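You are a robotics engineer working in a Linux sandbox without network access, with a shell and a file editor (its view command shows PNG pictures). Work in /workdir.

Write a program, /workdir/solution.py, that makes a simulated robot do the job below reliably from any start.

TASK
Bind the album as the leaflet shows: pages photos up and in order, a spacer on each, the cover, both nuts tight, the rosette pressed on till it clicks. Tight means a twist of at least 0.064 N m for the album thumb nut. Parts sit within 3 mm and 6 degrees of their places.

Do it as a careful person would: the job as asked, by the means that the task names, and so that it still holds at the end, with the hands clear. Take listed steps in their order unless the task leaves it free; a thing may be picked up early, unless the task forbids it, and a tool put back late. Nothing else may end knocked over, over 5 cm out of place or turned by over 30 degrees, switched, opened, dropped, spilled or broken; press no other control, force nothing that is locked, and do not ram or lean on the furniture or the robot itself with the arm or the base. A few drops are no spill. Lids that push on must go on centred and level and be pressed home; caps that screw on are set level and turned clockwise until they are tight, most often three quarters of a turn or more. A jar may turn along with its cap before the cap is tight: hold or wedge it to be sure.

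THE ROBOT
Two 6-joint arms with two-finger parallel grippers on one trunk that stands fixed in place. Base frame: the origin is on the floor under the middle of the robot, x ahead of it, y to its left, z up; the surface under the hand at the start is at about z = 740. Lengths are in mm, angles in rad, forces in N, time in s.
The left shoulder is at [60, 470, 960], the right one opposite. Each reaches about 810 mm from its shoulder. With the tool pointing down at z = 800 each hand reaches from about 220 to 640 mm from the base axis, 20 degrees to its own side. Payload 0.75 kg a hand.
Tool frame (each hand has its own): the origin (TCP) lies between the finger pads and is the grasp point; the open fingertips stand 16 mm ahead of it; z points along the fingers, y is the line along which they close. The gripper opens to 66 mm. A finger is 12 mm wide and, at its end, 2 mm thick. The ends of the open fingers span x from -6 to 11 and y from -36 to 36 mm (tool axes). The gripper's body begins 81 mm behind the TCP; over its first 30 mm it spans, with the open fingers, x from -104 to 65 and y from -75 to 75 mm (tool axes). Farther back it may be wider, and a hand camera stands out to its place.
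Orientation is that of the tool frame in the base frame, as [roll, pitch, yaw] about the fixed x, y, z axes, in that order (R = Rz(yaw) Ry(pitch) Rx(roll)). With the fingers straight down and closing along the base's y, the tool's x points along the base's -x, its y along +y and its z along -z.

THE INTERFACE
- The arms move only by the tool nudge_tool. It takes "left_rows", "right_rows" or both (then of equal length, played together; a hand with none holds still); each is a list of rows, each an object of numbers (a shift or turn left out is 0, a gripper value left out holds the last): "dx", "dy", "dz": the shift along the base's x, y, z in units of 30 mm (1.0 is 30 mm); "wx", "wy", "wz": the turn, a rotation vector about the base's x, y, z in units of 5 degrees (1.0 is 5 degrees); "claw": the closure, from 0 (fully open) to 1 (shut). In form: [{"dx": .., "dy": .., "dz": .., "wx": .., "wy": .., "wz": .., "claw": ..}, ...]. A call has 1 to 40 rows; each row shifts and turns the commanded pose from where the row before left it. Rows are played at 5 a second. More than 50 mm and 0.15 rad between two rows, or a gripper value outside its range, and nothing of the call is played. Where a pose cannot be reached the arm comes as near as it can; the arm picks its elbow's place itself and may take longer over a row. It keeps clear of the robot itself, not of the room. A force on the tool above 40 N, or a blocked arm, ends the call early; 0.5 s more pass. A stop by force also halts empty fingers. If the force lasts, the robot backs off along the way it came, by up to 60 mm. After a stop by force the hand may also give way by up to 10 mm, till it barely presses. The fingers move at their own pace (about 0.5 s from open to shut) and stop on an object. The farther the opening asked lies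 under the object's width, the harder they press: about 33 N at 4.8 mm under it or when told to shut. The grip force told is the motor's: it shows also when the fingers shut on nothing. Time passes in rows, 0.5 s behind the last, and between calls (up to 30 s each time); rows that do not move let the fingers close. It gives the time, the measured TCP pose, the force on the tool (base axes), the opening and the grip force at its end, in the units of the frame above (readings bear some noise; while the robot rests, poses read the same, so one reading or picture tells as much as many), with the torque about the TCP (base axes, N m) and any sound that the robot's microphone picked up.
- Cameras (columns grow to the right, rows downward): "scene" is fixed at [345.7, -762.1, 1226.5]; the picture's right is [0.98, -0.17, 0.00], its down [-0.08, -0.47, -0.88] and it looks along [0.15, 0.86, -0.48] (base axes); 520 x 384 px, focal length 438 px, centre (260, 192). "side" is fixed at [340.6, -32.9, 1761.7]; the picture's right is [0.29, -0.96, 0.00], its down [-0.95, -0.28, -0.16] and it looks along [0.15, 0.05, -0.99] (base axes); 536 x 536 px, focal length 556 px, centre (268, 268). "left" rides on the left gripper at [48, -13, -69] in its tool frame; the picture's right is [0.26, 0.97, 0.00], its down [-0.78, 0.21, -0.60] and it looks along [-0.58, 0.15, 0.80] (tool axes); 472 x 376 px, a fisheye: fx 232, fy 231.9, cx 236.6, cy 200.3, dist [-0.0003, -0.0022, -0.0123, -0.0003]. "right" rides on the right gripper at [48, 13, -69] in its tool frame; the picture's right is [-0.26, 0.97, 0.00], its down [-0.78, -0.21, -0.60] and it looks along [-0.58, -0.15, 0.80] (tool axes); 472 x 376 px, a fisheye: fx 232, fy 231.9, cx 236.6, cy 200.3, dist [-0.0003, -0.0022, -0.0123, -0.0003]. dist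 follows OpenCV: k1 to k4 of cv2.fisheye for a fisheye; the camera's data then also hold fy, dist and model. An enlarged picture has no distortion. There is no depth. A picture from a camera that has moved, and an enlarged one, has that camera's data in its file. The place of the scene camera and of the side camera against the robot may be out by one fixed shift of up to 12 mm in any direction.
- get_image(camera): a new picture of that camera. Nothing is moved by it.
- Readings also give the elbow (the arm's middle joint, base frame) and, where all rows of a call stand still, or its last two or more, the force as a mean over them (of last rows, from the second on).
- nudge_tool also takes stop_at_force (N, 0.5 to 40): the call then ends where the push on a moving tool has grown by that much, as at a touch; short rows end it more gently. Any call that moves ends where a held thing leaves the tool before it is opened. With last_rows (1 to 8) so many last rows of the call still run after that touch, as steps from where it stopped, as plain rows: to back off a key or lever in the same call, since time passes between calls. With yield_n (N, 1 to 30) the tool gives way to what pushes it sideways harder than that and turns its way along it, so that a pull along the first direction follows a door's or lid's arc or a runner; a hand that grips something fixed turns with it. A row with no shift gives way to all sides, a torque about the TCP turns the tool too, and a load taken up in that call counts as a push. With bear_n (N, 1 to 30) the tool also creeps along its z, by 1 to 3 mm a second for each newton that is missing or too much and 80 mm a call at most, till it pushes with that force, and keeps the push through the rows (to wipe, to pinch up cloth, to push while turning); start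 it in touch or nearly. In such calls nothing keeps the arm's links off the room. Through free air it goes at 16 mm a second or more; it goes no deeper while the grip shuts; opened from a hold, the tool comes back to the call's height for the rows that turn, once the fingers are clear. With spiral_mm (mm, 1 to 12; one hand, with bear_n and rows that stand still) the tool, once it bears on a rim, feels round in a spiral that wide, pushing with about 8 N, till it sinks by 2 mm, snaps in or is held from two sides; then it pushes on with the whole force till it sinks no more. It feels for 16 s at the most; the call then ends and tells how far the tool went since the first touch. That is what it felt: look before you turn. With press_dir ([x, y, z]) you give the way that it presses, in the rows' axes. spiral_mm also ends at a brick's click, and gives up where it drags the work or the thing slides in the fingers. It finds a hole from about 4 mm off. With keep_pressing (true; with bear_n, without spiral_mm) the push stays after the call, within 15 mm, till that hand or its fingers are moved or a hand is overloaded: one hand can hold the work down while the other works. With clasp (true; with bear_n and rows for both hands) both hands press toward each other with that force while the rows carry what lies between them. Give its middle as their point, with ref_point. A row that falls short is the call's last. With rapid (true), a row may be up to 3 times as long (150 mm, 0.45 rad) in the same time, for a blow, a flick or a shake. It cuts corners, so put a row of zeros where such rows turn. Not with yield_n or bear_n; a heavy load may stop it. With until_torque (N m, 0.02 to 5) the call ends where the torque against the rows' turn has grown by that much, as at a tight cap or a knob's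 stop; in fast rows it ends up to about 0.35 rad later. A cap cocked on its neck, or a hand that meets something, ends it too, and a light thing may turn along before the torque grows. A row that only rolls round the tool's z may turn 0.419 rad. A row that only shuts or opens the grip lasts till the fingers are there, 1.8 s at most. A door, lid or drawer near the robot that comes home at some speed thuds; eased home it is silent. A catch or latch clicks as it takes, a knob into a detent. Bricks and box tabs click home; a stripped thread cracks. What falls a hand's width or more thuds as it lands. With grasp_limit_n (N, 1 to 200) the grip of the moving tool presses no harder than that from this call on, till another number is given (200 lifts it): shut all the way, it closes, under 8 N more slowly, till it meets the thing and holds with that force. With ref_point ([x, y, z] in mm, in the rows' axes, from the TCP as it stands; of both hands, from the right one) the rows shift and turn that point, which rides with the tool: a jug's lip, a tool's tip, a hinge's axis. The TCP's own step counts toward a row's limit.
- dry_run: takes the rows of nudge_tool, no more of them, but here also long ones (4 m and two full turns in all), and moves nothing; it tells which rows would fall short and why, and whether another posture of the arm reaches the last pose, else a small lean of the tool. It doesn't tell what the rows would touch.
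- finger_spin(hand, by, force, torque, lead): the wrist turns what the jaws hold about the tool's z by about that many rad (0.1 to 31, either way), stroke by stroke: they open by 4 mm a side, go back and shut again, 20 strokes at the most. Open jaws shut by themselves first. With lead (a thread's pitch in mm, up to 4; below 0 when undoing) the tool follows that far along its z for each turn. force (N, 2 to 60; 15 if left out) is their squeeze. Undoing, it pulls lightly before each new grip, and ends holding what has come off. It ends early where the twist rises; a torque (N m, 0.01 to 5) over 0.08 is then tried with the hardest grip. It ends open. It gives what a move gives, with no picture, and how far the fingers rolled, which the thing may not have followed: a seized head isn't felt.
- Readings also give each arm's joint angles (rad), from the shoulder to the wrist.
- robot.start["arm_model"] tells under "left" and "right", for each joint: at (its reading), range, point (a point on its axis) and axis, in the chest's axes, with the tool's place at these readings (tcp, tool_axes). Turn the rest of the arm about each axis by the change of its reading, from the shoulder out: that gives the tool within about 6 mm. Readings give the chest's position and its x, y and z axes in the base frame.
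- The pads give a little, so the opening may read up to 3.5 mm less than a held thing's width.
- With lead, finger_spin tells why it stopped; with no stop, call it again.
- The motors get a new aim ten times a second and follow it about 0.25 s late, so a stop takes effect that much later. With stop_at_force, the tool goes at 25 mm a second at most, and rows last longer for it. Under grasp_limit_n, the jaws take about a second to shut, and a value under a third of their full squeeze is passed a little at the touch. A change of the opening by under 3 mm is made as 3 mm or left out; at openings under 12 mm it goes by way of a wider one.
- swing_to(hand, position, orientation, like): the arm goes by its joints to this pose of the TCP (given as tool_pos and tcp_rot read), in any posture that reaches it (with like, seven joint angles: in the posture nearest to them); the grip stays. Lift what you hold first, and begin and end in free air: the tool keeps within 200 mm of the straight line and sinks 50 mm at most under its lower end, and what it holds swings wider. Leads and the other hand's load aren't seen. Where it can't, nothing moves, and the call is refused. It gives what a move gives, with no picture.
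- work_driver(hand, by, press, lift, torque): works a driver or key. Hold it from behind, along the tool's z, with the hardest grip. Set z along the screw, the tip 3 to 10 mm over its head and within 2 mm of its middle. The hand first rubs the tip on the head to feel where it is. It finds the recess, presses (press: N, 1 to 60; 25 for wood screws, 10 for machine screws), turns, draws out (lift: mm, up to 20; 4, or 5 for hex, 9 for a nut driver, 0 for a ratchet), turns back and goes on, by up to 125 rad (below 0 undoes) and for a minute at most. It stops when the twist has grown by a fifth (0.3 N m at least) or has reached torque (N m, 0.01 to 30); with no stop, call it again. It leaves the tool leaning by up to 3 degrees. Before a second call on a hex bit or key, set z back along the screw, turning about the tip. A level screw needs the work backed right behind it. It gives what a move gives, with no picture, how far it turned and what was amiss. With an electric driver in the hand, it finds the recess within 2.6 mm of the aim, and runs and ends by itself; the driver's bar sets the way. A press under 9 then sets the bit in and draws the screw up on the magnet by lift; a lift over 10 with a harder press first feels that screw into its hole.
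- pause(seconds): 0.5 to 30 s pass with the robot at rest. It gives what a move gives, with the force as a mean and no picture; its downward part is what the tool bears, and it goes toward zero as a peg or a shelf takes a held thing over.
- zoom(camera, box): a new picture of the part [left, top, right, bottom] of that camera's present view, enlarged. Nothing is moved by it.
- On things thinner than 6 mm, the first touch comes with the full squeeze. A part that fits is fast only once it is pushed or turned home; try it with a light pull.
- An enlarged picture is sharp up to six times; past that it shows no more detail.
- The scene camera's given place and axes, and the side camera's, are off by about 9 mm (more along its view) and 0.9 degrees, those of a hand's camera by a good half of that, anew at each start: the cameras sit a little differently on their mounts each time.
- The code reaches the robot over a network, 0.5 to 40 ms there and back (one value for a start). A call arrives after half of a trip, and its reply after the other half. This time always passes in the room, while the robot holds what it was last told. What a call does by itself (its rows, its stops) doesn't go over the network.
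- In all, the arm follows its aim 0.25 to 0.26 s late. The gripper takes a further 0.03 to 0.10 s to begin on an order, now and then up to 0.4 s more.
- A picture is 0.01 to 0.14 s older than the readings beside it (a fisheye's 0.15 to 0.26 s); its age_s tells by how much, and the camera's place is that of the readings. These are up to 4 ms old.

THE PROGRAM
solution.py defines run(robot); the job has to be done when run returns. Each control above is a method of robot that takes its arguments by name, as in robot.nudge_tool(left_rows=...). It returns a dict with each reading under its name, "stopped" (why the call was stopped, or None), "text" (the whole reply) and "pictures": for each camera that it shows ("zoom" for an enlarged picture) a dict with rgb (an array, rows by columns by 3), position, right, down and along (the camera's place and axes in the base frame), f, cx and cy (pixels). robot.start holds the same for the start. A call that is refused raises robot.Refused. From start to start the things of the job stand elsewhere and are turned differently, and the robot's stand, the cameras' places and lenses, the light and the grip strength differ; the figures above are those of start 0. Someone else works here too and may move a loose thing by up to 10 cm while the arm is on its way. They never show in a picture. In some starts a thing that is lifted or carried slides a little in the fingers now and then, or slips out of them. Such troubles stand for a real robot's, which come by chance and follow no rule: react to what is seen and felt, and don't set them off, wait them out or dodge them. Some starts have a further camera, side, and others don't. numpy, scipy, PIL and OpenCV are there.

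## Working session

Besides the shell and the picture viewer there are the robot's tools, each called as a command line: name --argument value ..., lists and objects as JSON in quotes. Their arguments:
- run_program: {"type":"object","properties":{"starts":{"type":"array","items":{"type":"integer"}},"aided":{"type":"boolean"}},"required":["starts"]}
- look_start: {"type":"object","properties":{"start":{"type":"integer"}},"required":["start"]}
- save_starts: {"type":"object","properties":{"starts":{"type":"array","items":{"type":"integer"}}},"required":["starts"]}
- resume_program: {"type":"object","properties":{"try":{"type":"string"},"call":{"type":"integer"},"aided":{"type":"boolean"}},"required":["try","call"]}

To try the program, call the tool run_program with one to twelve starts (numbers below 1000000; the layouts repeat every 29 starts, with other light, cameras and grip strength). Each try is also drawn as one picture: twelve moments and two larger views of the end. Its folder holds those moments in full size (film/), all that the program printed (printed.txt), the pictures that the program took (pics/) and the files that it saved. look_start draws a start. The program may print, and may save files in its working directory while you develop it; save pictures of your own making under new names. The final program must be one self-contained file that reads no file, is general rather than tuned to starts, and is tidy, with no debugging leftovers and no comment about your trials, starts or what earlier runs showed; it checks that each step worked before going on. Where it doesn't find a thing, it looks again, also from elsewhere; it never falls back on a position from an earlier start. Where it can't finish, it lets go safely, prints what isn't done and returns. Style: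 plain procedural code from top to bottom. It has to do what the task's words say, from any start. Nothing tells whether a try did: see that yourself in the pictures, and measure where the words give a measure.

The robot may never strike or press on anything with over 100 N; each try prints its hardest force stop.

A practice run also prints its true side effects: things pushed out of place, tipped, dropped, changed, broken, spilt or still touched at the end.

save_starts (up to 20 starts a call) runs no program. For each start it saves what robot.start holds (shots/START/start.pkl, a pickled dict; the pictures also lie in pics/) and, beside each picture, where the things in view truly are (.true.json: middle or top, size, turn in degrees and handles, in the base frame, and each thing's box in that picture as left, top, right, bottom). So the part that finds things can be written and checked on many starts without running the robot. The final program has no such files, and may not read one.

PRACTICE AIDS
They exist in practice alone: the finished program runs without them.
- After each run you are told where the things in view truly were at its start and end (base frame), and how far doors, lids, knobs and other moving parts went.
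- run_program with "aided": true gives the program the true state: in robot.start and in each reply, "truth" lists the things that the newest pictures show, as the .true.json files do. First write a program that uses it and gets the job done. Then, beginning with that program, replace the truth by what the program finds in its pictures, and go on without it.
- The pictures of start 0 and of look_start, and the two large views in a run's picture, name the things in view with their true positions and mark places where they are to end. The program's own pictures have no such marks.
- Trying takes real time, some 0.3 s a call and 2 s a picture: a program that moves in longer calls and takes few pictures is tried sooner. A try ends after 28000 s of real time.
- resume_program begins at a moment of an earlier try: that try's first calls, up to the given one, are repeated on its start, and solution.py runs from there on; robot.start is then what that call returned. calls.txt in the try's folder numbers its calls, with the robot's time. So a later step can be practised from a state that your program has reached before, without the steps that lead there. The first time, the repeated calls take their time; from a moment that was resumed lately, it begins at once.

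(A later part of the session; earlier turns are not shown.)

```bash
cd /workdir && sed -n 401,760p d_work.py; echo ------; cat dbg.py; echo -----; cat e6.py; echo ----; cat t70.py
```

```text
    """Wriggles shut fingertips down between the posts, to free a part that has caught."""
    top = world.stack + thing.kind.thick
    poses = [leaning(apply(world.album, [5, POST_Y, top]), yaw, lean)
             for lean in (25, 31, 36) for yaw in np.radians(np.arange(-60, 61, 10))]
    _, arm, pose = cheapest((strain(arm, pose) + arm.parked + abs(heading(pose)), arm, pose)
                            for arm in world.arms.values() for pose in poses)
    pose = raised(pose, top - lowest_finger(pose))
    call_up(arm)
    travel(arm, raised(pose, POST_TOP + 14 - top), opening=0)
    glide(arm, raised(pose, POST_TOP - world.stack))
    wriggle(arm, raised(pose, -2), 0.6)
    print('  RUB', (gap(pose, tip_pose(arm)) * K).round(1))
    glide(arm, raised(pose, POST_TOP + 14 - top), 10)
    thing.pose = None


def follow_album(view):
    """Takes the album's place from the tips of its posts, where both show."""
    (far, first), (near, second) = (find_brass(view, post_place(side)) for side in (1, -1))
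    print('  posts', round(first, 2), round(second, 2), apply(inv(world.album), [far, near])[:, :2].round(1).tolist())
    if min(first, second) > 0.65 and np.linalg.norm(far - near - post_place(1) + post_place(-1)) < 2.2:
        seen = flat(*(far + near)[:2] / 2, 0, np.arctan2(*(far - near)[1::-1])) @ flat(0, -POST_Y, 0)
        step = gap(world.album, seen)
        world.album = shifted(world.album, step if np.linalg.norm(step[:2]) > 1.5 else step / 2)


def find_layer(view, kind):
    """The pose of a flat part on the posts, be it on the stack or caught on a ledge or tip; None if it is not there."""
    guesses = [layer_pose(kind, world.stack)]
    for high in (LEDGE, POST_TOP):
        guesses += [layer_pose(kind, high - drop / 2) @ frame(rot([0, side * drop / 2 / POST_X, 0]), 0)
                    for drop in np.arange(0, 0.85 * (high - world.stack), 6) for side in (1, -1)]
    fits = refine(view, kind, guesses, 1, (0.01, 0.02), slide=1)
    for pose, quality in fits:
        if at_posts(kind, pose)[1] < 2.5 and is_sound(view, kind, pose, quality):
            print('  seated', round(quality, 2), np.round(at_posts(kind, pose) - np.r_[world.stack, 0], 1), (gap(guesses[0], pose) * K).round(1))
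            return pose
    print('  NOT SEEN', [(round(q, 2), np.round(at_posts(kind, p), 1)) for p, q in fits[:2]])
    return None


def inspect_album(thing):
    """Looks down on the album, for its place and for a flat part that may be on it."""
    arm = world.arms['left']
    for place in ([-30, 3, 64], [-45, -8, 74], [-18, 12, 84]):
        view = look_from(arm, [world.album @ leaning(place, yaw, 33) for yaw in (-0.2, -0.4, 0)])
        follow_album(view)
        pose = find_layer(view, thing.kind)
        thing.pose = thing.pose if pose is None else pose
        if thing.pose is not None:
            return
    look_for(arm, thing)


def stack_up(thing):
    """Threads one flat part onto the posts and sees to it that it lies flat on the stack."""
    kind, rubs = thing.kind, 0
    for _ in range(12):
        survey()
        height, miss = at_posts(kind, thing.pose)
        if miss < 3.5 and height < world.stack + 2.8:
            thing.bound, thing.pose = True, layer_pose(kind, world.stack)
            world.stack += kind.thick
            return
        if miss < 3.5 and rubs < 3 and abs(thing.pose[2, 1]) < 0.45:
            rubs += 1
            rub_down(thing)
        else:
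            seat, rubs = layer_pose(kind, world.stack + 4), 0
            arm = fetch(thing, lambda arm, hold: best_turn(arm, kind, seat, hold)[0])
            turn = inv(seat) @ best_turn(arm, kind, seat, arm.hold)[1]
            if thread(arm, thing, turn):
                work_down(arm, thing, turn)
            else:
                put_back(arm, thing)
        inspect_album(thing)
    raise Trouble('the %s could not be threaded' % thing.name)


# ----------------------------------------------------------------- the nuts

def circling(arm, post, turn, sink, step, slant=0):
    """Motor aims that carry the hand clockwise round a post, step rad a row, bearing down by sink mm.

    The circle's middle wanders by slant on the way."""
    tip = tip_pose(arm)
    tip = raised(tip @ flat(0, apply(inv(tip), post)[1], 0), -sink)
    path = [joints_for(arm, flat(*post + slant * share, -max(turn, 0.05) * share) @ flat(*-post) @ tip)
            for share in np.linspace(0, 1, 12)]
    return aims_for(arm, spaced(arm, [arm.q] + path[1:], 30, step))[0]


def twist_in(arm, reply):
    """The twist against a clockwise turn, from the torque on the wrist's last joint."""
    axis = forward(arm, arm.q)[:3, 2]
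    return np.array(reply[arm.name + '_torque']) @ axis / axis[2]


def start_nut(arm, thing, job):
    """Sets the held nut on its post and gives it its first turn. False if it did not get there."""
    travel(arm, flat(*job.post, job.yaws[0]) @ flat(-28, 0, 18) @ inv(arm.held))
    if not measure_hold(arm, thing):
        return False
    post, score = find_brass(world.view, job.post)
    print('  post', round(score, 2), (post - job.post).round(1), len(job.yaws))
    job.post = post if score > 0.65 else job.post
    glide(arm, flat(*job.post, job.yaws[0]) @ flat(0, 0, 24) @ inv(arm.held), 10)
    for _ in range(5):
        reached = lower_onto(arm, thing, flat(*job.post, job.yaws[0]), 4)
        if reached is None:
            return False
        miss = reached[:3, 3] - job.post
        if np.linalg.norm(miss[:2]) < (3 if miss[2] < -0.5 else 1.8):
            aims = circling(arm, job.post, job.yaws[0] - job.yaws[-1], 3, 0.06)
            r = play(arm, aims, [None] * len(aims))
            print('  started', (tip_pose(arm) @ arm.held)[:3, 3] - job.post, nut_truth(r))
            arm.held = None
            return True
        glide(arm, raised(tip_pose(arm), 20))
    return False


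def find_nut_on(arm, post):
    """Opens the fingers and looks at the nut between them. Returns the middle of its foot, or None."""
    grip(arm, 32)
    swing(arm, arm.q - hang(arm, arm.q)[0])
    guesses = [flat(*post[:2], world.stack + 2) @ flat(x, y, 0) for x, y in ((0, 0), (3, 0), (-3, 0), (0, 3), (0, -3))]
    pose, quality = refine(look_after_work(arm), KINDS['nut'], guesses, 30, 0.003)[0]
    print('  nut', round(quality, 2), (pose[:2, 3] - post[:2]).round(1), pose[2, 3].round(1), base_pose(arm)[:2, 3].round(1), nut_truth(REC[-1][2]))
    return pose[:3, 3] if quality > 0.7 and abs(pose[2, 3] - LEDGE - 4) < 8 else None


def stroke(arm, job):
    """Goes back round the nut with open fingers, grips it hard and turns it on. False if it was not gripped.

    What the hand misses at both ends of a stroke is made up for in the next."""
    back = [yaw for yaw in job.yaws[:0:-1] if yaw > heading(tip_pose(arm))] + [job.yaws[0]]
    path = [joints_for(arm, round_grasp(job.post, yaw, job.lean)) for yaw in back]
    aims = [arm.aim] + [aim + job.bias for aim in aims_for(arm, spaced(arm, [arm.q] + path, 30, 0.14))[0]]
    play(arm, aims + aims[-1:] * 2, [28] * (len(aims) + 1) + [10], grasp_limit_n=200)
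    print('   shut', (gap(round_grasp(job.post, job.yaws[0], job.lean), tip_pose(arm)) * K).round(1)[:3], arm.opening, end='')
    if not arm.sure or not holding(arm, KINDS['nut']):
        return False
    job.bias = np.clip(job.bias + 0.5 * (path[-1] - arm.q), -0.02, 0.02)
    start, middle = heading(tip_pose(arm)), apply(inv(tip_pose(arm)), job.post) * (1, 0, 1)
    engaged = job.heights[-1][1] < max(job.heights[0][1] - PITCH, world.stack + 2)
    aims = circling(arm, job.post, start - job.yaws[-1], *((0.5, 0.11) if engaged else (3, 0.06)), job.slant)
    reply = play(arm, [aim + job.bias for aim in aims], [None] * len(aims))
    job.slant = np.clip(job.slant + 0.5 * (job.post - apply(tip_pose(arm), middle)) * (1, 1, 0), -4, 4)
    job.turns += max(start - heading(tip_pose(arm)), 0) / (2 * np.pi)
    job.twists.append((job.turns, twist_in(arm, reply)))
    print('  turn', np.degrees(start - heading(tip_pose(arm))).round(), (apply(tip_pose(arm), middle) - job.post).round(1), round(job.twists[-1][1], 2), reply['clock'], nut_truth(reply))
    return True


def is_tight(job):
    """Whether a nut is down on the cover, has stopped sinking, and has met the twist asked for.

    The fingers slip round a tight nut, at a twist well above that one."""
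    if job.turns < 4:
        return False
    (at, height), (when, twist) = np.transpose(job.heights), np.transpose(job.twists)
    late = at > job.turns - 2.2
    sinking = -stats.theilslopes(height[late], at[late])[0] if late.sum() > 3 else PITCH
    rise = twist[when > job.turns - 1].mean() - np.median(twist[when < 3.5])
    print('  tight?', round(job.turns, 2), round(sinking, 2), round(np.median(height[-3:]), 1), round(rise, 3), (job.bias * 1000).round(), job.slant)
    return sinking < PITCH / 3 and np.median(height[-3:]) < world.stack + 2 and (rise > TIGHT or job.turns > 9)


def run_down(arm, job):
    """Turns a nut that sits on its post, stroke by stroke, till it is tight. False if it is no longer seen there."""
    turned, failures = False, 0
    while job.turns < 13 and len(job.twists) < 240 and failures < 10:
        if not turned or not arm.sure or job.turns > job.heights[-1][0] + (0.7 if job.turns < 4 else 0.35):
            foot = find_nut_on(arm, job.post)
            if foot is None:
                return False
            job.post = np.r_[foot[:2], POST_TOP]
            job.heights.append((job.turns, foot[2]))
            if is_tight(job):
                return True
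        turned = stroke(arm, job)
        failures += not turned
    raise Trouble('a nut does not get tight')


def screw_on(thing, side):
    """Screws a nut down tight on the far or the near post."""
    def cost_at_goal(arm, hold):
        count = len(stroke_yaws(arm, post_place(side), hold.lean))
        return 200 / count if count > 6 else np.inf

    job = None
    for _ in range(10):
        survey()
        if job is not None and np.linalg.norm(thing.pose[:2, 3] - job.post[:2]) < 9:
            call_up(arm)
            travel(arm, raised(round_grasp(job.post, job.yaws[-1], job.lean), 8), opening=40)
        else:
            arm = fetch(thing, cost_at_goal)
            job = SimpleNamespace(post=post_place(side), yaws=stroke_yaws(arm, post_place(side), arm.hold.lean),
                                  lean=arm.hold.lean, turns=0, heights=[], twists=[], bias=0, slant=0)
            if not start_nut(arm, thing, job):
                put_back(arm, thing)
                continue
        if run_down(arm, job):
            thing.bound, thing.pose = True, flat(*job.post[:2], world.stack)
            return
        look_for(arm, thing)
    raise Trouble('a nut could not be screwed on')


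# -------------------------------------------------------------- the rosette

def set_on_stud(arm, thing, seat):
    """Leaves the held rosette on the stud. Returns its pose there, or None if it is not on it."""
    travel(arm, seat @ flat(-32, 0, 22) @ inv(arm.held))
    if not measure_hold(arm, thing):
        return None
    stud, score = find_brass(world.view, seat[:3, 3] + 5 * UP)
    print('  stud', round(score, 2), (stud - seat[:3, 3]).round(1))
    if score > 0.65:
        seat = flat(*stud[:2], seat[2, 3], heading(seat))
    glide(arm, raised(seat, 22) @ inv(arm.held), 10)
    for _ in range(4):
        reached = lower_onto(arm, thing, raised(seat, 6), 6)
        if reached is None:
            return None
        if world.snapped or reached[2, 3] < seat[2, 3] + 3 and np.linalg.norm(gap(seat, reached)[:2]) < 2.5:
            grip(arm, 40)
            arm.held = None
            glide(arm, raised(tip_pose(arm), 24), 4, free=False)
            return seat
        glide(arm, raised(tip_pose(arm), 16))
    return None


def press(arm, seat, lean):
    """Puts two fingertips on the rosette, beside its pearl, and bears down harder and harder till it snaps."""
    tip = seat @ leaning([5, 0, 10 + 4.9 * np.sin(np.radians(lean))], 0, lean)
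    grip(arm, 13)
    if arm.opening > 20:
        return grip(arm, 40)
    bias = come_down(arm, raised(tip, 7))
    come_down(arm, raised(tip, 7), bias, 8)
    rest, height = arm.aim, tip_pose(arm)[2, 3]
    print('  touch', (gap(tip, tip_pose(arm)) * K).round(1))
    levers = np.array([height - tip_pose(arm, arm.q + 1e-3 * e)[2, 3] for e in np.eye(6)])
    for force in (8, 13, 18, 22, 26, 29, 32, 35):
        if world.snapped:
            break
        reply = play(arm, [rest + levers * force / STIFFNESS] * 3, [None] * 3)
        print('  press', force, reply[arm.name + '_force'], (gap(tip, tip_pose(arm)) * K).round(1), nut_truth(reply))
        if reply['stopped'] or reply[arm.name + '_force'][2] > 29:
            break
    play(arm, [rest] * 2, [None] * 2)
    glide(arm, raised(tip, 22), 8, free=False)


def press_on(thing):
    """Sets the rosette on the cover's stud and presses it home."""
    kind, seat, presses = thing.kind, None, 0
    for _ in range(10):
        survey()
        miss = np.inf if seat is None else np.linalg.norm(gap(seat, thing.pose)[:2])
        if world.snapped and miss < 7:
            thing.bound = True
            return
        if miss < 3 and presses < 3:
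            call_up(arm)
            travel(arm, grasp_pose(kind, seat, arm.hold, 24), 50)
        else:
            stud, presses = world.album @ flat(0, STUD_Y, world.stack), 0
            arm = fetch(thing, lambda arm, hold: best_turn(arm, kind, stud, hold)[0])
            seat, world.snapped = best_turn(arm, kind, stud, arm.hold)[1], False
            placed = set_on_stud(arm, thing, seat)
            if placed is None:
                put_back(arm, thing)
                continue
            seat = thing.pose = placed
        if not world.snapped:
            presses += 1
            press(arm, seat, arm.hold.lean)
        if not sight(look_from(arm, [grasp_pose(kind, seat, arm.hold, 24)], 50), thing):
            look_for(arm, thing)
    raise Trouble('the rosette could not be pressed on')


# ------------------------------------------------------------------ the job

def prepare():
    """Calibrates both arms, finds all parts and takes a close look at the back cover."""
    set_up(world.arms['right'])
    park(world.arms['right'])
    set_up(world.arms['left'])
    survey()
    spacers = [thing for thing in world.things if thing.name == 'spacer']
    for thing, pose in zip(spacers, sorted((thing.pose for thing in spacers), key=lambda pose: abs(pose[1, 3]))):
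        thing.pose = pose
    back, arm = world.things[0], world.arms['left']
    for thing in world.things[1:12]:
        x, y = (52, 24) if thing.name == 'spacer' else (30, 20)
        world.fixtures += [(thing.pose @ flat(side * x, 0, 0), (2, y), 7) for side in (1, -1)]
    for _ in range(4):
        survey()
        back.pose = flat(*back.pose[:2, 3], 0, np.arctan(np.tan(heading(back.pose))))
        if sight(look_from(arm, [back.pose @ leaning([-10, 10, 60], -0.4, 36)]), back):
            world.album = back.pose = flat(*back.pose[:2, 3], 0, heading(back.pose))
            world.fixtures += [(world.album @ flat(a * x, b * y, 0), half, 8) for a in (1, -1) for b in (1, -1)
                               for x, y, half in ((56, 34, (14.5, 4.5)), (66, 26, (4.5, 12.5)))]
            back.bound = True
            return
        look_for(arm, back)
    raise Trouble('the back cover could not be made out')


def assemble():
    *layers, far_nut, near_nut, rosette = world.things[1:]
    for thing in layers:
        stack_up(thing)
    screw_on(far_nut, 1)
    screw_on(near_nut, -1)
    press_on(rosette)


def withdraw():
    """Puts back what a hand still holds, and takes both hands away."""
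    for arm in world.arms.values():
        if arm.held is not None:
            put_back(arm, world.in_hand)
        if arm.seen_at is not None:
            grip(arm, max(arm.opening, 40))
            park(arm)


def run(robot):
    world.robot = robot
    world.arms = {name: make_arm(robot.start, name) for name in ('right', 'left')}
    names = ['back cover'] + [name for colour in PAGE_ORDER for name in (colour + ' page', 'spacer')]
    world.things = [SimpleNamespace(name=name, kind=KINDS[name], pose=None, bound=False, misses=[], shoves=[])
                    for name in names + ['front cover', 'nut', 'nut', 'rosette']]
    note(robot.start)
    try:
        prepare()
        assemble()
    except (Trouble, robot.Refused) as trouble:
        print('Stopped:', trouble)
    withdraw()
    left = [thing.name for thing in world.things[1:] if not thing.bound]
    print('Not done: ' + ', '.join(left) if left else 'The album is bound.')
------


DROPS, NEAR = globals().get('DROPS', {}), globals().get('NEAR', 0.8)
import sys, pickle, time, traceback, copy, os
np.set_printoptions(suppress=True, linewidth=200, precision=2)
K = np.array([1, 1, 1, 1000, 1000, 1000])
REC, VIEWS, STATES, T0 = [], [], {}, time.time()


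class Proxy:
    def __init__(s, robot):
        s.r = robot; s.start = robot.start; s.Refused = robot.Refused; s.n = 0

    def __getattr__(s, k):
        f = getattr(s.r, k)
        def g(**kw):
            r = f(**kw); s.n += 1
            REC.append((k, kw, r))
            t = r.get('text', '')
            extra = [l for l in t.split('\n') if l and not l.startswith(('left_', 'right_', 'chest', 'clock', 'left joints', 'right joints', 'truth'))]
            extra = [l for l in extra if not l.startswith('stops so far')]
            if extra and k not in ('get_image', 'zoom'):
                print('   [call %d %s] %s' % (s.n, k, ' | '.join(extra)[:300]))
            return r
        return g


def checkpoint(tag):
    d = {k: v for k, v in vars(world).items() if k not in ('robot', 'view')}
    STATES[world.robot.n] = pickle.dumps(d)
    print('CHECKPOINT', tag, 'call', world.robot.n, 'real', round(time.time() - T0))


def _wrap(name):
    f = globals()[name]
    def g(*a, **kw):
        r = f(*a, **kw); checkpoint(name + ' ' + getattr(a[0], 'name', '') if a else name); return r
    globals()[name] = g


for _n in ('prepare', 'stack_up', 'screw_on', 'press_on'):
    if _n in globals(): _wrap(_n)
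_locate, _refine = locate, refine
def locate(arm, picture):
    v = _locate(arm, picture); v.n = world.robot.n; v.arm = arm.name; v.fits = []; VIEWS.append(v); return v
def refine(view, kind, pose, *a, **kw):
    r = _refine(view, kind, pose, *a, **kw)
    if hasattr(view, 'fits'): view.fits.append((([n for n in KINDS if KINDS[n] is kind] + ['fallen'])[0], pose, a, r[:3]))
    return r


_follow, RNG, DROPPED = follow, np.random.default_rng(), {}
def follow(arm, postures, free=True, **kw):
    f1, f2 = sys._getframe(1).f_code.co_name, sys._getframe(2).f_code.co_name
    if DROPS and arm.held is not None and len(postures) > 10 and f1 == 'travel' and f2 != 'lay_flat' and DROPPED.get(id(world.in_hand), 0) < 1 and RNG.random() < DROPS.get(world.in_hand.name.split()[-1], 0) * (1 if f2 != 'put_down' else 0.2):
        DROPPED[id(world.in_hand)] = 1
        end = tip_pose(arm, postures[-1])[:2, 3]
        far = np.array([np.linalg.norm(tip_pose(arm, q)[:2, 3] - end) for q in postures])
        at = RNG.uniform(-10, 75) if RNG.random() < NEAR else RNG.uniform(0, far[0])
        cut = max(int(np.argmax(far <= max(at, 0.5))), 4)
        last = postures[cut]
        if far[cut] < at < far[cut - 1]: last = last + (postures[cut - 1] - last) * (at - far[cut]) / (far[cut - 1] - far[cut])
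        _follow(arm, postures[:cut] + [last], free=False)
        print('  INJECTED DROP', world.in_hand.name, 'stack', world.stack, (inv(world.album) @ tip_pose(arm) @ arm.held)[:3, 3].round())
        grip(arm, min(arm.opening + 12, 66)); note(world.robot.pause(seconds=0.5)); r = grip(arm, 0, 20); arm.sure = False
        return r
    return _follow(arm, postures, free=free, **kw)


def truth_of(name):
    T = next((r['truth'] for _, _, r in REC[::-1] if r.get('truth')), [])
    c = -base_pose(world.arms['left'])[:3, 3]
    for t in T:
        if 'board' in t['name']: c = np.array(t['centre'])
    T = [t for t in T if all(w in t['name'] for w in name.split())]
    if name == 'spacer': T = [t for t in T if t['tilt'] > 1 or abs(t['centre'][1] - c[1]) < 140 and np.linalg.norm((np.array(t['centre']) - c)[:2] - (-55, 20)) > 2.5]
    return ' '.join('T %s y%d t%d |' % ((np.array(t['centre']) - c).round().astype(int), t['yaw'] + 90, t['tilt']) for t in T)


_run = run
def run(robot):
    t0 = time.time()
    p = Proxy(robot)
    try:
        if 'RESUME' in globals():
            vars(world).update(pickle.loads(pickle.load(open('/workdir/runs/%s/states.pkl' % RESUME[0], 'rb'))[RESUME[3] if len(RESUME) > 3 else RESUME[1]]))
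            world.robot = p; p.n = RESUME[1]
            for t in world.things: t.kind = KINDS[t.name]
            if len(RESUME) > 3:
                note(robot.start)
                for a in world.arms.values(): a.sure = False; a.aim = a.q - hang(a, a.q)[0]
            globals()[RESUME[2]]()
        else:
            _run(p)
    except Exception:
        print(traceback.format_exc()[-900:])
    print('calls', p.n, 'real', round(time.time() - t0), time.strftime('%H:%M', time.gmtime(t0)), time.strftime('%H:%M'), '\n' + '.' * 1500)
    for v in VIEWS: v.rgb = v.rgb.astype(np.float16)
    pickle.dump(dict(start=robot.start, rec=REC, views=VIEWS), open('rec.pkl', 'wb'))
    pickle.dump(STATES, open('states.pkl', 'wb'))


def nut_truth(r):
    t = [t for t in r.get('truth', []) if ('nut' in t['name'] or 'rosette' in t['name']) and t['centre'][2] > 770]
    c = [t for t in r.get('truth', []) if 'back cover' in t['name']]
    return ' '.join('%s %d %d |' % (np.array(t['centre'], int), t['yaw'], t['tilt']) for t in t + c)
-----


DROPS = {'page': 0.15, 'spacer': 0.2, 'cover': 0.3, 'nut': 0.4, 'rosette': 0.5}
NEAR = 0.65
----
import tplan
from tplan import *
G=tplan.__dict__
REC=[(0,0,{})]
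S=SimpleNamespace(rows=0,calls=0)
def play(arm,aims,openings,**kw):
    assert len(aims)==len(openings),(len(aims),len(openings))
    arm.aim=aims[-1]; arm.q=aims[-1]+hang(arm,aims[-1])[0]; S.rows+=len(aims); S.calls+=1
    o=[x for x in openings if x is not None]
    if o: arm.opening=max(o[-1],17 if o[-1]<12 else 0)
    if kw.get('x') is None and sys._getframe(1).f_code.co_name=='press': world.snapped=True
    return {'stopped':None,arm.name+'_torque':[0,0,0.0],arm.name+'_force':[0,0,0],'clock':0}
def swing(arm,q): arm.aim=q;arm.q=q+hang(arm,q)[0];arm.sure=True
def grip(arm,o,limit=200): arm.opening=o if o>0 else 2*CUR.kind.half[1]-1
def look(arm): return SimpleNamespace(tip=tip_pose(arm))
def measure_hold(arm,t): return True
def sight(v,t): return True
def find_brass(v,p): return p,0.9
def refine(view,kind,g,*a):
    j=sys._getframe(2).f_locals['job']
    return [(flat(*j.post[:2],max(36-0.8*j.turns,31)),1)]
import lib
for g in (G,lib.__dict__): g.update(REC=REC,play=play,swing=swing,grip=grip,look=look,measure_hold=measure_hold,sight=sight,find_brass=find_brass,refine=refine,nut_truth=lambda r:'')
setup(int(sys.argv[1]))
for a in world.arms.values(): swing(a,joints_for(a,base_pose(a)@leaning([320,a.side*290,856],0,5)));a.opening=66;a.seen_at=a.q
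for t in world.things[1:12]: bind(t)
for t,side in zip(world.things[12:14],(1,-1)):
    CUR=t; screw_on(t,side); print('ROWS',S)
CUR=world.things[14]; press_on(CUR); withdraw()
```

```bash
cd /workdir; echo ----; cat t85.py; echo ----; cat lib.py; echo ---; cat tplan.py; echo ---; cat t77.py; echo ---; cat t78.py; ls runs | tail -12; ls ds
```

```text
----
from lib import *
exec(open('/workdir/d_work.py').read())
for d in (0,23,8,13,5):
    S=pickle.load(open('runs/037_start%d/states.pkl'%d,'rb')); vars(world).update(pickle.loads(S[sorted(S)[11]]))
    for side in (1,-1):
        for h,arm in world.arms.items():
            out=[]
            for lean in (18,25,31,36,39,42,44):
                yaws=np.radians(np.arange(141,-142,-3)); Q=np.array([joints_for(arm,round_grasp(post_place(side),y,lean)) for y in yaws])
                st=np.array([strain(arm,round_grasp(post_place(side),y,lean)) for y in yaws])
                r=[]
                for lim in (1.195,1.16,1.12):
                    ok=(st<4.6)&(Q[:,1]<lim); lab,n=ndimage.label(ok); r.append(3*(max(np.bincount(lab)[1:],default=1)-1))
                out.append('%d:%s'%(lean,r))
            print(d,side,h[0],' '.join(out))
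----
import pickle,time,sys
exec(open('/workdir/a_core.py').read()+open('/workdir/b_see.py').read()+open('/workdir/c_plan.py').read())
from mont import mont
np.set_printoptions(suppress=True,linewidth=200,precision=2)
K=np.array([1,1,1,1000,1000,1000])
def rect(v,pose,hx,hy,res=.25):
    xs=np.arange(hx,-hx-1e-6,-res);ys=np.arange(hy,-hy-1e-6,-res)
    P=np.stack(np.broadcast_arrays(xs[:,None],ys[None,:],0.),-1)
    return np.nan_to_num(sample(v.rgb,v.picture,v.board@pose,P)).clip(0,255).astype(np.uint8)
def draw(v,kind,pose,res=.25,m=12):
    z=kind.edges[0][0,2];hx,hy=kind.half+m
    I=rect(v,pose@flat(0,0,z),hx,hy,res)
    cam=inv(v.board@pose)[:3,3]
    for p in kind.edges[0]:
        p=cam+(p-cam)*(z-cam[2])/(p[2]-cam[2]);I[int(round((hx-p[0])/res)),int(round((hy-p[1])/res))]=(0,255,255)
    return I
def old(run):
    X=pickle.load(open(f'runs/{run}/rec.pkl','rb'))['extra'];g={}
    for e in X:
        v=e[2]
        if not hasattr(v,'locked'): continue
        raw=v.picture['rgb'].astype(np.float32)
        g.setdefault(e[1],np.nansum(v.rgb,(0,1))/raw.sum((0,1)))
        v.rgb=without_fingers(SimpleNamespace(opening=v.opening,mount=inv(v.tip)@inv(v.board)),v.picture,raw*g[e[1]])
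    return [e for e in X if hasattr(e[2],'locked')]
def load(run):
    X=pickle.load(open(f'runs/{run}/rec.pkl','rb'))
    for v in X['views']: v.rgb=v.rgb.astype(np.float32)
    return X,{v.n:v for v in X['views']}
---
from lib import *
import json,glob
exec(open('/workdir/d_work.py').read())
def truth_of(n): return ''
def setup(s):
    T={}
    for f in glob.glob(f'shots/{s}/pics/*.true.json'):
        for t in json.load(open(f))['things']: T[(t['name'],tuple(t['centre']))]=t
    st=pickle.load(open(f'shots/{s}/start.pkl','rb'))
    B=np.array([k[1] for k in T if 'back' in k[0]][0][:2])+[55,0]
    for n in('left','right'):
        a=world.arms[n]=make_arm(st,n);a.calib[:2]=-B
    world.things=[];world.album=flat(-55,0,0);world.stack=3
    world.fixtures=[(world.album @ flat(a * x, b * y, 0), half, 8) for a in (1, -1) for b in (1, -1) for x, y, half in ((56, 34, (14.5, 4.5)), (66, 26, (4.5, 12.5)))]
    def add(n,x,y,z): 
        t=SimpleNamespace(name=n,kind=KINDS[n],pose=flat(x,y,z),bound=False,misses=[],shoves=[]);world.things.append(t)
        if n=='spacer': world.fixtures+=[(t.pose@flat(e*52,0,0),(2,24),7) for e in(1,-1)]
        elif z==7: world.fixtures+=[(t.pose@flat(e*30,0,0),(2,20),7) for e in(1,-1)]
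    add('back cover',-55,0,0)
    for i,(c,p) in enumerate(zip(PAGE_ORDER,((75,245),(-80,155),(-80,335),(75,155),(-80,245)))): add(c+' page',*p,7);add('spacer',-80,-150-48*i,7)
    add('front cover',75,-155,7)
    for w in('nut','rosette'):
        for n,c in T:
            if w in n:
                x,y=c[0]-B[0],c[1]-B[1]; e=(abs(np.r_[x,y])-BOARD_HALF).max()
                add(w,x,y,ASKEW if -1<e<KINDS[w].half[0]+1 else ground_under(np.r_[x,y]))
    return B
def bind(t):
    t.bound=True;t.pose=layer_pose(t.kind,world.stack);world.stack+=t.kind.thick
def seat_cost(t):
    goal=layer_pose(t.kind,world.stack+4)
    return lambda arm,hold: best_turn(arm,t.kind,goal,hold)[0]
if __name__=='__main__':
  for s in map(int,sys.argv[2:]):
    print('START',s,setup(s));t0=time.time()
    for t in world.things[1:12]:
        if 's' in sys.argv[1] and (t.name!='spacer' or world.stack in(5,25)):
            c,arm,hold,pose,spot=plan(t,seat_cost(t),False)
            if spot is not None: t.pose=spot;plan(t,seat_cost(t),False)
        bind(t)
    for t,side in zip(world.things[12:],(1,-1,0)) if 'n' in sys.argv[1] else ():
        if side:
            def cost(arm,hold):
                c=len(stroke_yaws(arm, post_place(side), hold.lean)); return 200/c if c>6 else np.inf
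        else: cost=lambda arm,hold: best_turn(arm,t.kind,world.album@flat(0,STUD_Y,31),hold)[0]
        print('   at',t.pose[:3,3],end='')
        c,arm,hold,pose,spot=plan(t,cost,t.pose[2,3]==ASKEW)
        if spot is not None: t.pose=spot;print('      ',end='');c,arm,hold,pose,spot=plan(t,cost,False)
        if side: print('      count',len(stroke_yaws(arm, post_place(side), hold.lean)))
        t.bound=True;t.pose=flat(*post_place(side)[:2],31)
    print(time.time()-t0)
---
from lib import *
def ring_share(view, kind, pose, radii, on_board, colour):
    points = np.array([circle(0, 0, kind.thick, r, 32)[0] for r in radii])
    rgb = sample(view.soft, view.picture, view.board @ pose, points)
    shown = np.isfinite(rgb[..., 0])
    return ((likeness(rgb, colour, on_board) > 0.3) & shown).sum() / (shown.sum() + 1), shown.mean()
out=[]
for run in sys.argv[1:]:
    for v in pickle.load(open('ds/%s.pkl'%run,'rb')):
        if v.tip[2,3]<80 and v.n%2: continue
        v.rgb=v.rgb.astype(np.float32); v.soft=cv2.GaussianBlur(v.rgb,(5,5),1)
        eye=inv(v.board)[:3,3]
        for name in ('nut','rosette'):
            kind=KINDS[name]; R=kind.half[0]; colour=kind.zones[0][0]
            for h in (0,32):
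                found=search(v,kind,flat(*eye[:2],h),330)
                for score,pose in found:
                    pose,q=refine(v,kind,[pose],3,.03)[0]
                    top=apply(pose,kind.thick*UP); ray=top-eye
                    d=min([np.linalg.norm(np.cross(p+[0,0,kind.thick-6]-eye,ray))/np.linalg.norm(ray) for n,p,t in v.truth if n==name]+[99])
                    tl=[t for n,p,t in v.truth if n==name and np.linalg.norm(np.cross(p+[0,0,kind.thick-6]-eye,ray))/np.linalg.norm(ray)==d]
                    zt=[p[2] for n,p,t in v.truth if n==name and np.linalg.norm(np.cross(p+[0,0,kind.thick-6]-eye,ray))/np.linalg.norm(ray)==d]
                    ob=np.bool_((abs(pose[:2,3])<BOARD_HALF-12).all())
                    i,si=ring_share(v,kind,pose,R*np.array([.45,.6,.75]),np.True_,colour)
                    o,so=ring_share(v,kind,pose,R+np.array([4,6]),ob,colour)
                    c,_=ring_share(v,kind,pose,[1,2],np.True_,colour)
                    out.append(dict(run=run,n=v.n,name=name,h=h,score=score,q=q,d=d,tilt=tl[0] if tl else -1,zt=zt[0] if zt else -99,i=i,o=o,c=c,si=si,so=so,dist=np.linalg.norm(ray),p=pose[:3,3],img=rect(v,pose@flat(0,0,kind.thick),26,26,.8)))
    print(run,len(out),flush=True)
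pickle.dump(out,open('ds/feat_%s.pkl'%sys.argv[1],'wb'))
---
from lib import *
F=pickle.load(open('ds/feat_start3.pkl','rb'))+pickle.load(open('ds/feat_start27.pkl','rb'))
for name in ('nut','rosette'):
    P=[f for f in F if f['name']==name and f['d']<4 and abs(f['zt']-6-f['h'])<12]
    N=[f for f in F if f['name']==name and f['d']>14]
    print(name,len(P),len(N))
    for lo,hi in((0,170),(170,300),(300,999)):
      for tag,S in(('pos',P),('neg',N)):
        S=[f for f in S if lo<f['dist']<=hi and f['q']>.8 and f['si']>.5]
        if S: print(lo,tag,len(S),' '.join('%s %s'%(k,np.percentile([f[k] for f in S],[1,10,50,90,99])) for k in('score','i','o','c')))
    ok=lambda f:f['q']>.8 and f['i']>.8 and f['o']<.3 and f['si']>.5
    A=[f for f in N if ok(f)]; B=[f for f in P if not ok(f) and f['dist']<300]
    print('false',len(A),'missed',len(B))
    rng=np.random.default_rng(0)
    A=[A[i] for i in rng.permutation(len(A))[:60]];B=[B[i] for i in rng.permutation(len(B))[:60]]
    ims=[cv2.resize(f['img'],(98,98)) for f in A]+[np.zeros((98,98,3),np.uint8)]*(-len(A)%20)+[cv2.resize(f['img'],(98,98)) for f in B]
    lab=['%d %.1f %.1f'%(f['dist'],f['i'],f['o']) for f in A]+['']*(-len(A)%20)+['%.1f %.1f %.1f'%(f['q'],f['i'],f['o']) for f in B]
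    mont(ims,20,'v/%s.png'%name,lab)
a,b=cv2.imread('v/nut.png'),cv2.imread('v/rosette.png'); cv2.imwrite('v/a.png',np.vstack([a,np.full((20,a.shape[1],3),255,np.uint8),b]))
036_start5
036_start6
036_start8
037_start0
037_start13
037_start23
037_start27
037_start3
037_start5
037_start6
037_start8
037_start9
feat_start27.pkl
feat_start3.pkl
start0.pkl
start13.pkl
start23.pkl
start27.pkl
start3.pkl
start5.pkl
start6.pkl
start8.pkl
start9.pkl
```

```bash
cd /workdir && ls runs/037_start*/; grep -n "CHECKPOINT\|Stopped\|Not done\|bound" runs/037_start*/printed.txt | awk -F: '{print $1,$3,$4}' | grep -v "stack_up" | head -60; sed -n '/CHECKPOINT stack_up front/,$p' runs/037_start1/printed.txt 2>/dev/null | cut -c1-220 | head -130
```

```text
runs/037_start0/:
calls.txt
film
film.png
pics
printed.txt
rec.pkl
solution.py
states.pkl

runs/037_start13/:
calls.txt
film
film.png
pics
printed.txt
rec.pkl
solution.py
states.pkl

runs/037_start23/:
calls.txt
film
film.png
pics
printed.txt
rec.pkl
solution.py
states.pkl

runs/037_start27/:
calls.txt
film
film.png
pics
printed.txt
rec.pkl
solution.py
states.pkl

runs/037_start3/:
calls.txt
film
film.png
pics
printed.txt
rec.pkl
solution.py
states.pkl

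runs/037_start5/:
calls.txt
film
film.png
pics
printed.txt
rec.pkl
solution.py
states.pkl

runs/037_start6/:
calls.txt
film
film.png
pics
printed.txt
rec.pkl
solution.py
states.pkl

runs/037_start8/:
calls.txt
film
film.png
pics
printed.txt
rec.pkl
solution.py
states.pkl

runs/037_start9/:
calls.txt
film
film.png
pics
printed.txt
rec.pkl
solution.py
states.pkl
runs/037_start0/printed.txt CHECKPOINT prepare call 41 real 96 
runs/037_start0/printed.txt CHECKPOINT screw_on nut call 543 real 3147 
runs/037_start0/printed.txt CHECKPOINT screw_on nut call 719 real 5208 
runs/037_start0/printed.txt CHECKPOINT press_on rosette call 749 real 5308 
runs/037_start0/printed.txt The album is bound. 
runs/037_start13/printed.txt CHECKPOINT prepare call 50 real 117 
runs/037_start13/printed.txt CHECKPOINT screw_on nut call 615 real 4178 
runs/037_start13/printed.txt CHECKPOINT screw_on nut call 1051 real 7199 
runs/037_start13/printed.txt CHECKPOINT press_on rosette call 1147 real 7447 
runs/037_start13/printed.txt The album is bound. 
runs/037_start23/printed.txt CHECKPOINT prepare call 41 real 107 
runs/037_start23/printed.txt CHECKPOINT screw_on nut call 526 real 3581 
runs/037_start23/printed.txt Stopped  the nut could not be picked up
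runs/037_start23/printed.txt Not done  nut, rosette
runs/037_start27/printed.txt CHECKPOINT prepare call 41 real 98 
runs/037_start27/printed.txt CHECKPOINT screw_on nut call 655 real 3815 
runs/037_start27/printed.txt CHECKPOINT screw_on nut call 810 real 5521 
runs/037_start27/printed.txt CHECKPOINT press_on rosette call 862 real 5648 
runs/037_start27/printed.txt The album is bound. 
runs/037_start3/printed.txt CHECKPOINT prepare call 53 real 113 
runs/037_start3/printed.txt CHECKPOINT screw_on nut call 611 real 3969 
runs/037_start3/printed.txt Stopped  not found
runs/037_start3/printed.txt Not done  nut, rosette
runs/037_start5/printed.txt CHECKPOINT prepare call 44 real 115 
runs/037_start5/printed.txt CHECKPOINT screw_on nut call 756 real 4502 
runs/037_start5/printed.txt CHECKPOINT screw_on nut call 934 real 6662 
runs/037_start5/printed.txt CHECKPOINT press_on rosette call 987 real 6749 
runs/037_start5/printed.txt The album is bound. 
runs/037_start6/printed.txt CHECKPOINT prepare call 44 real 106 
runs/037_start6/printed.txt Stopped  the nut is out of reach
runs/037_start6/printed.txt Not done  nut, nut, rosette
runs/037_start8/printed.txt CHECKPOINT prepare call 44 real 98 
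runs/037_start8/printed.txt CHECKPOINT screw_on nut call 580 real 3483 
runs/037_start8/printed.txt CHECKPOINT screw_on nut call 769 real 5831 
runs/037_start8/printed.txt CHECKPOINT press_on rosette call 799 real 5921 
runs/037_start8/printed.txt The album is bound. 
runs/037_start9/printed.txt CHECKPOINT prepare call 41 real 101 
runs/037_start9/printed.txt Stopped  not found
runs/037_start9/printed.txt Not done  spacer, pink page, spacer, blue page, spacer, front cover, nut, nut, rosette
```

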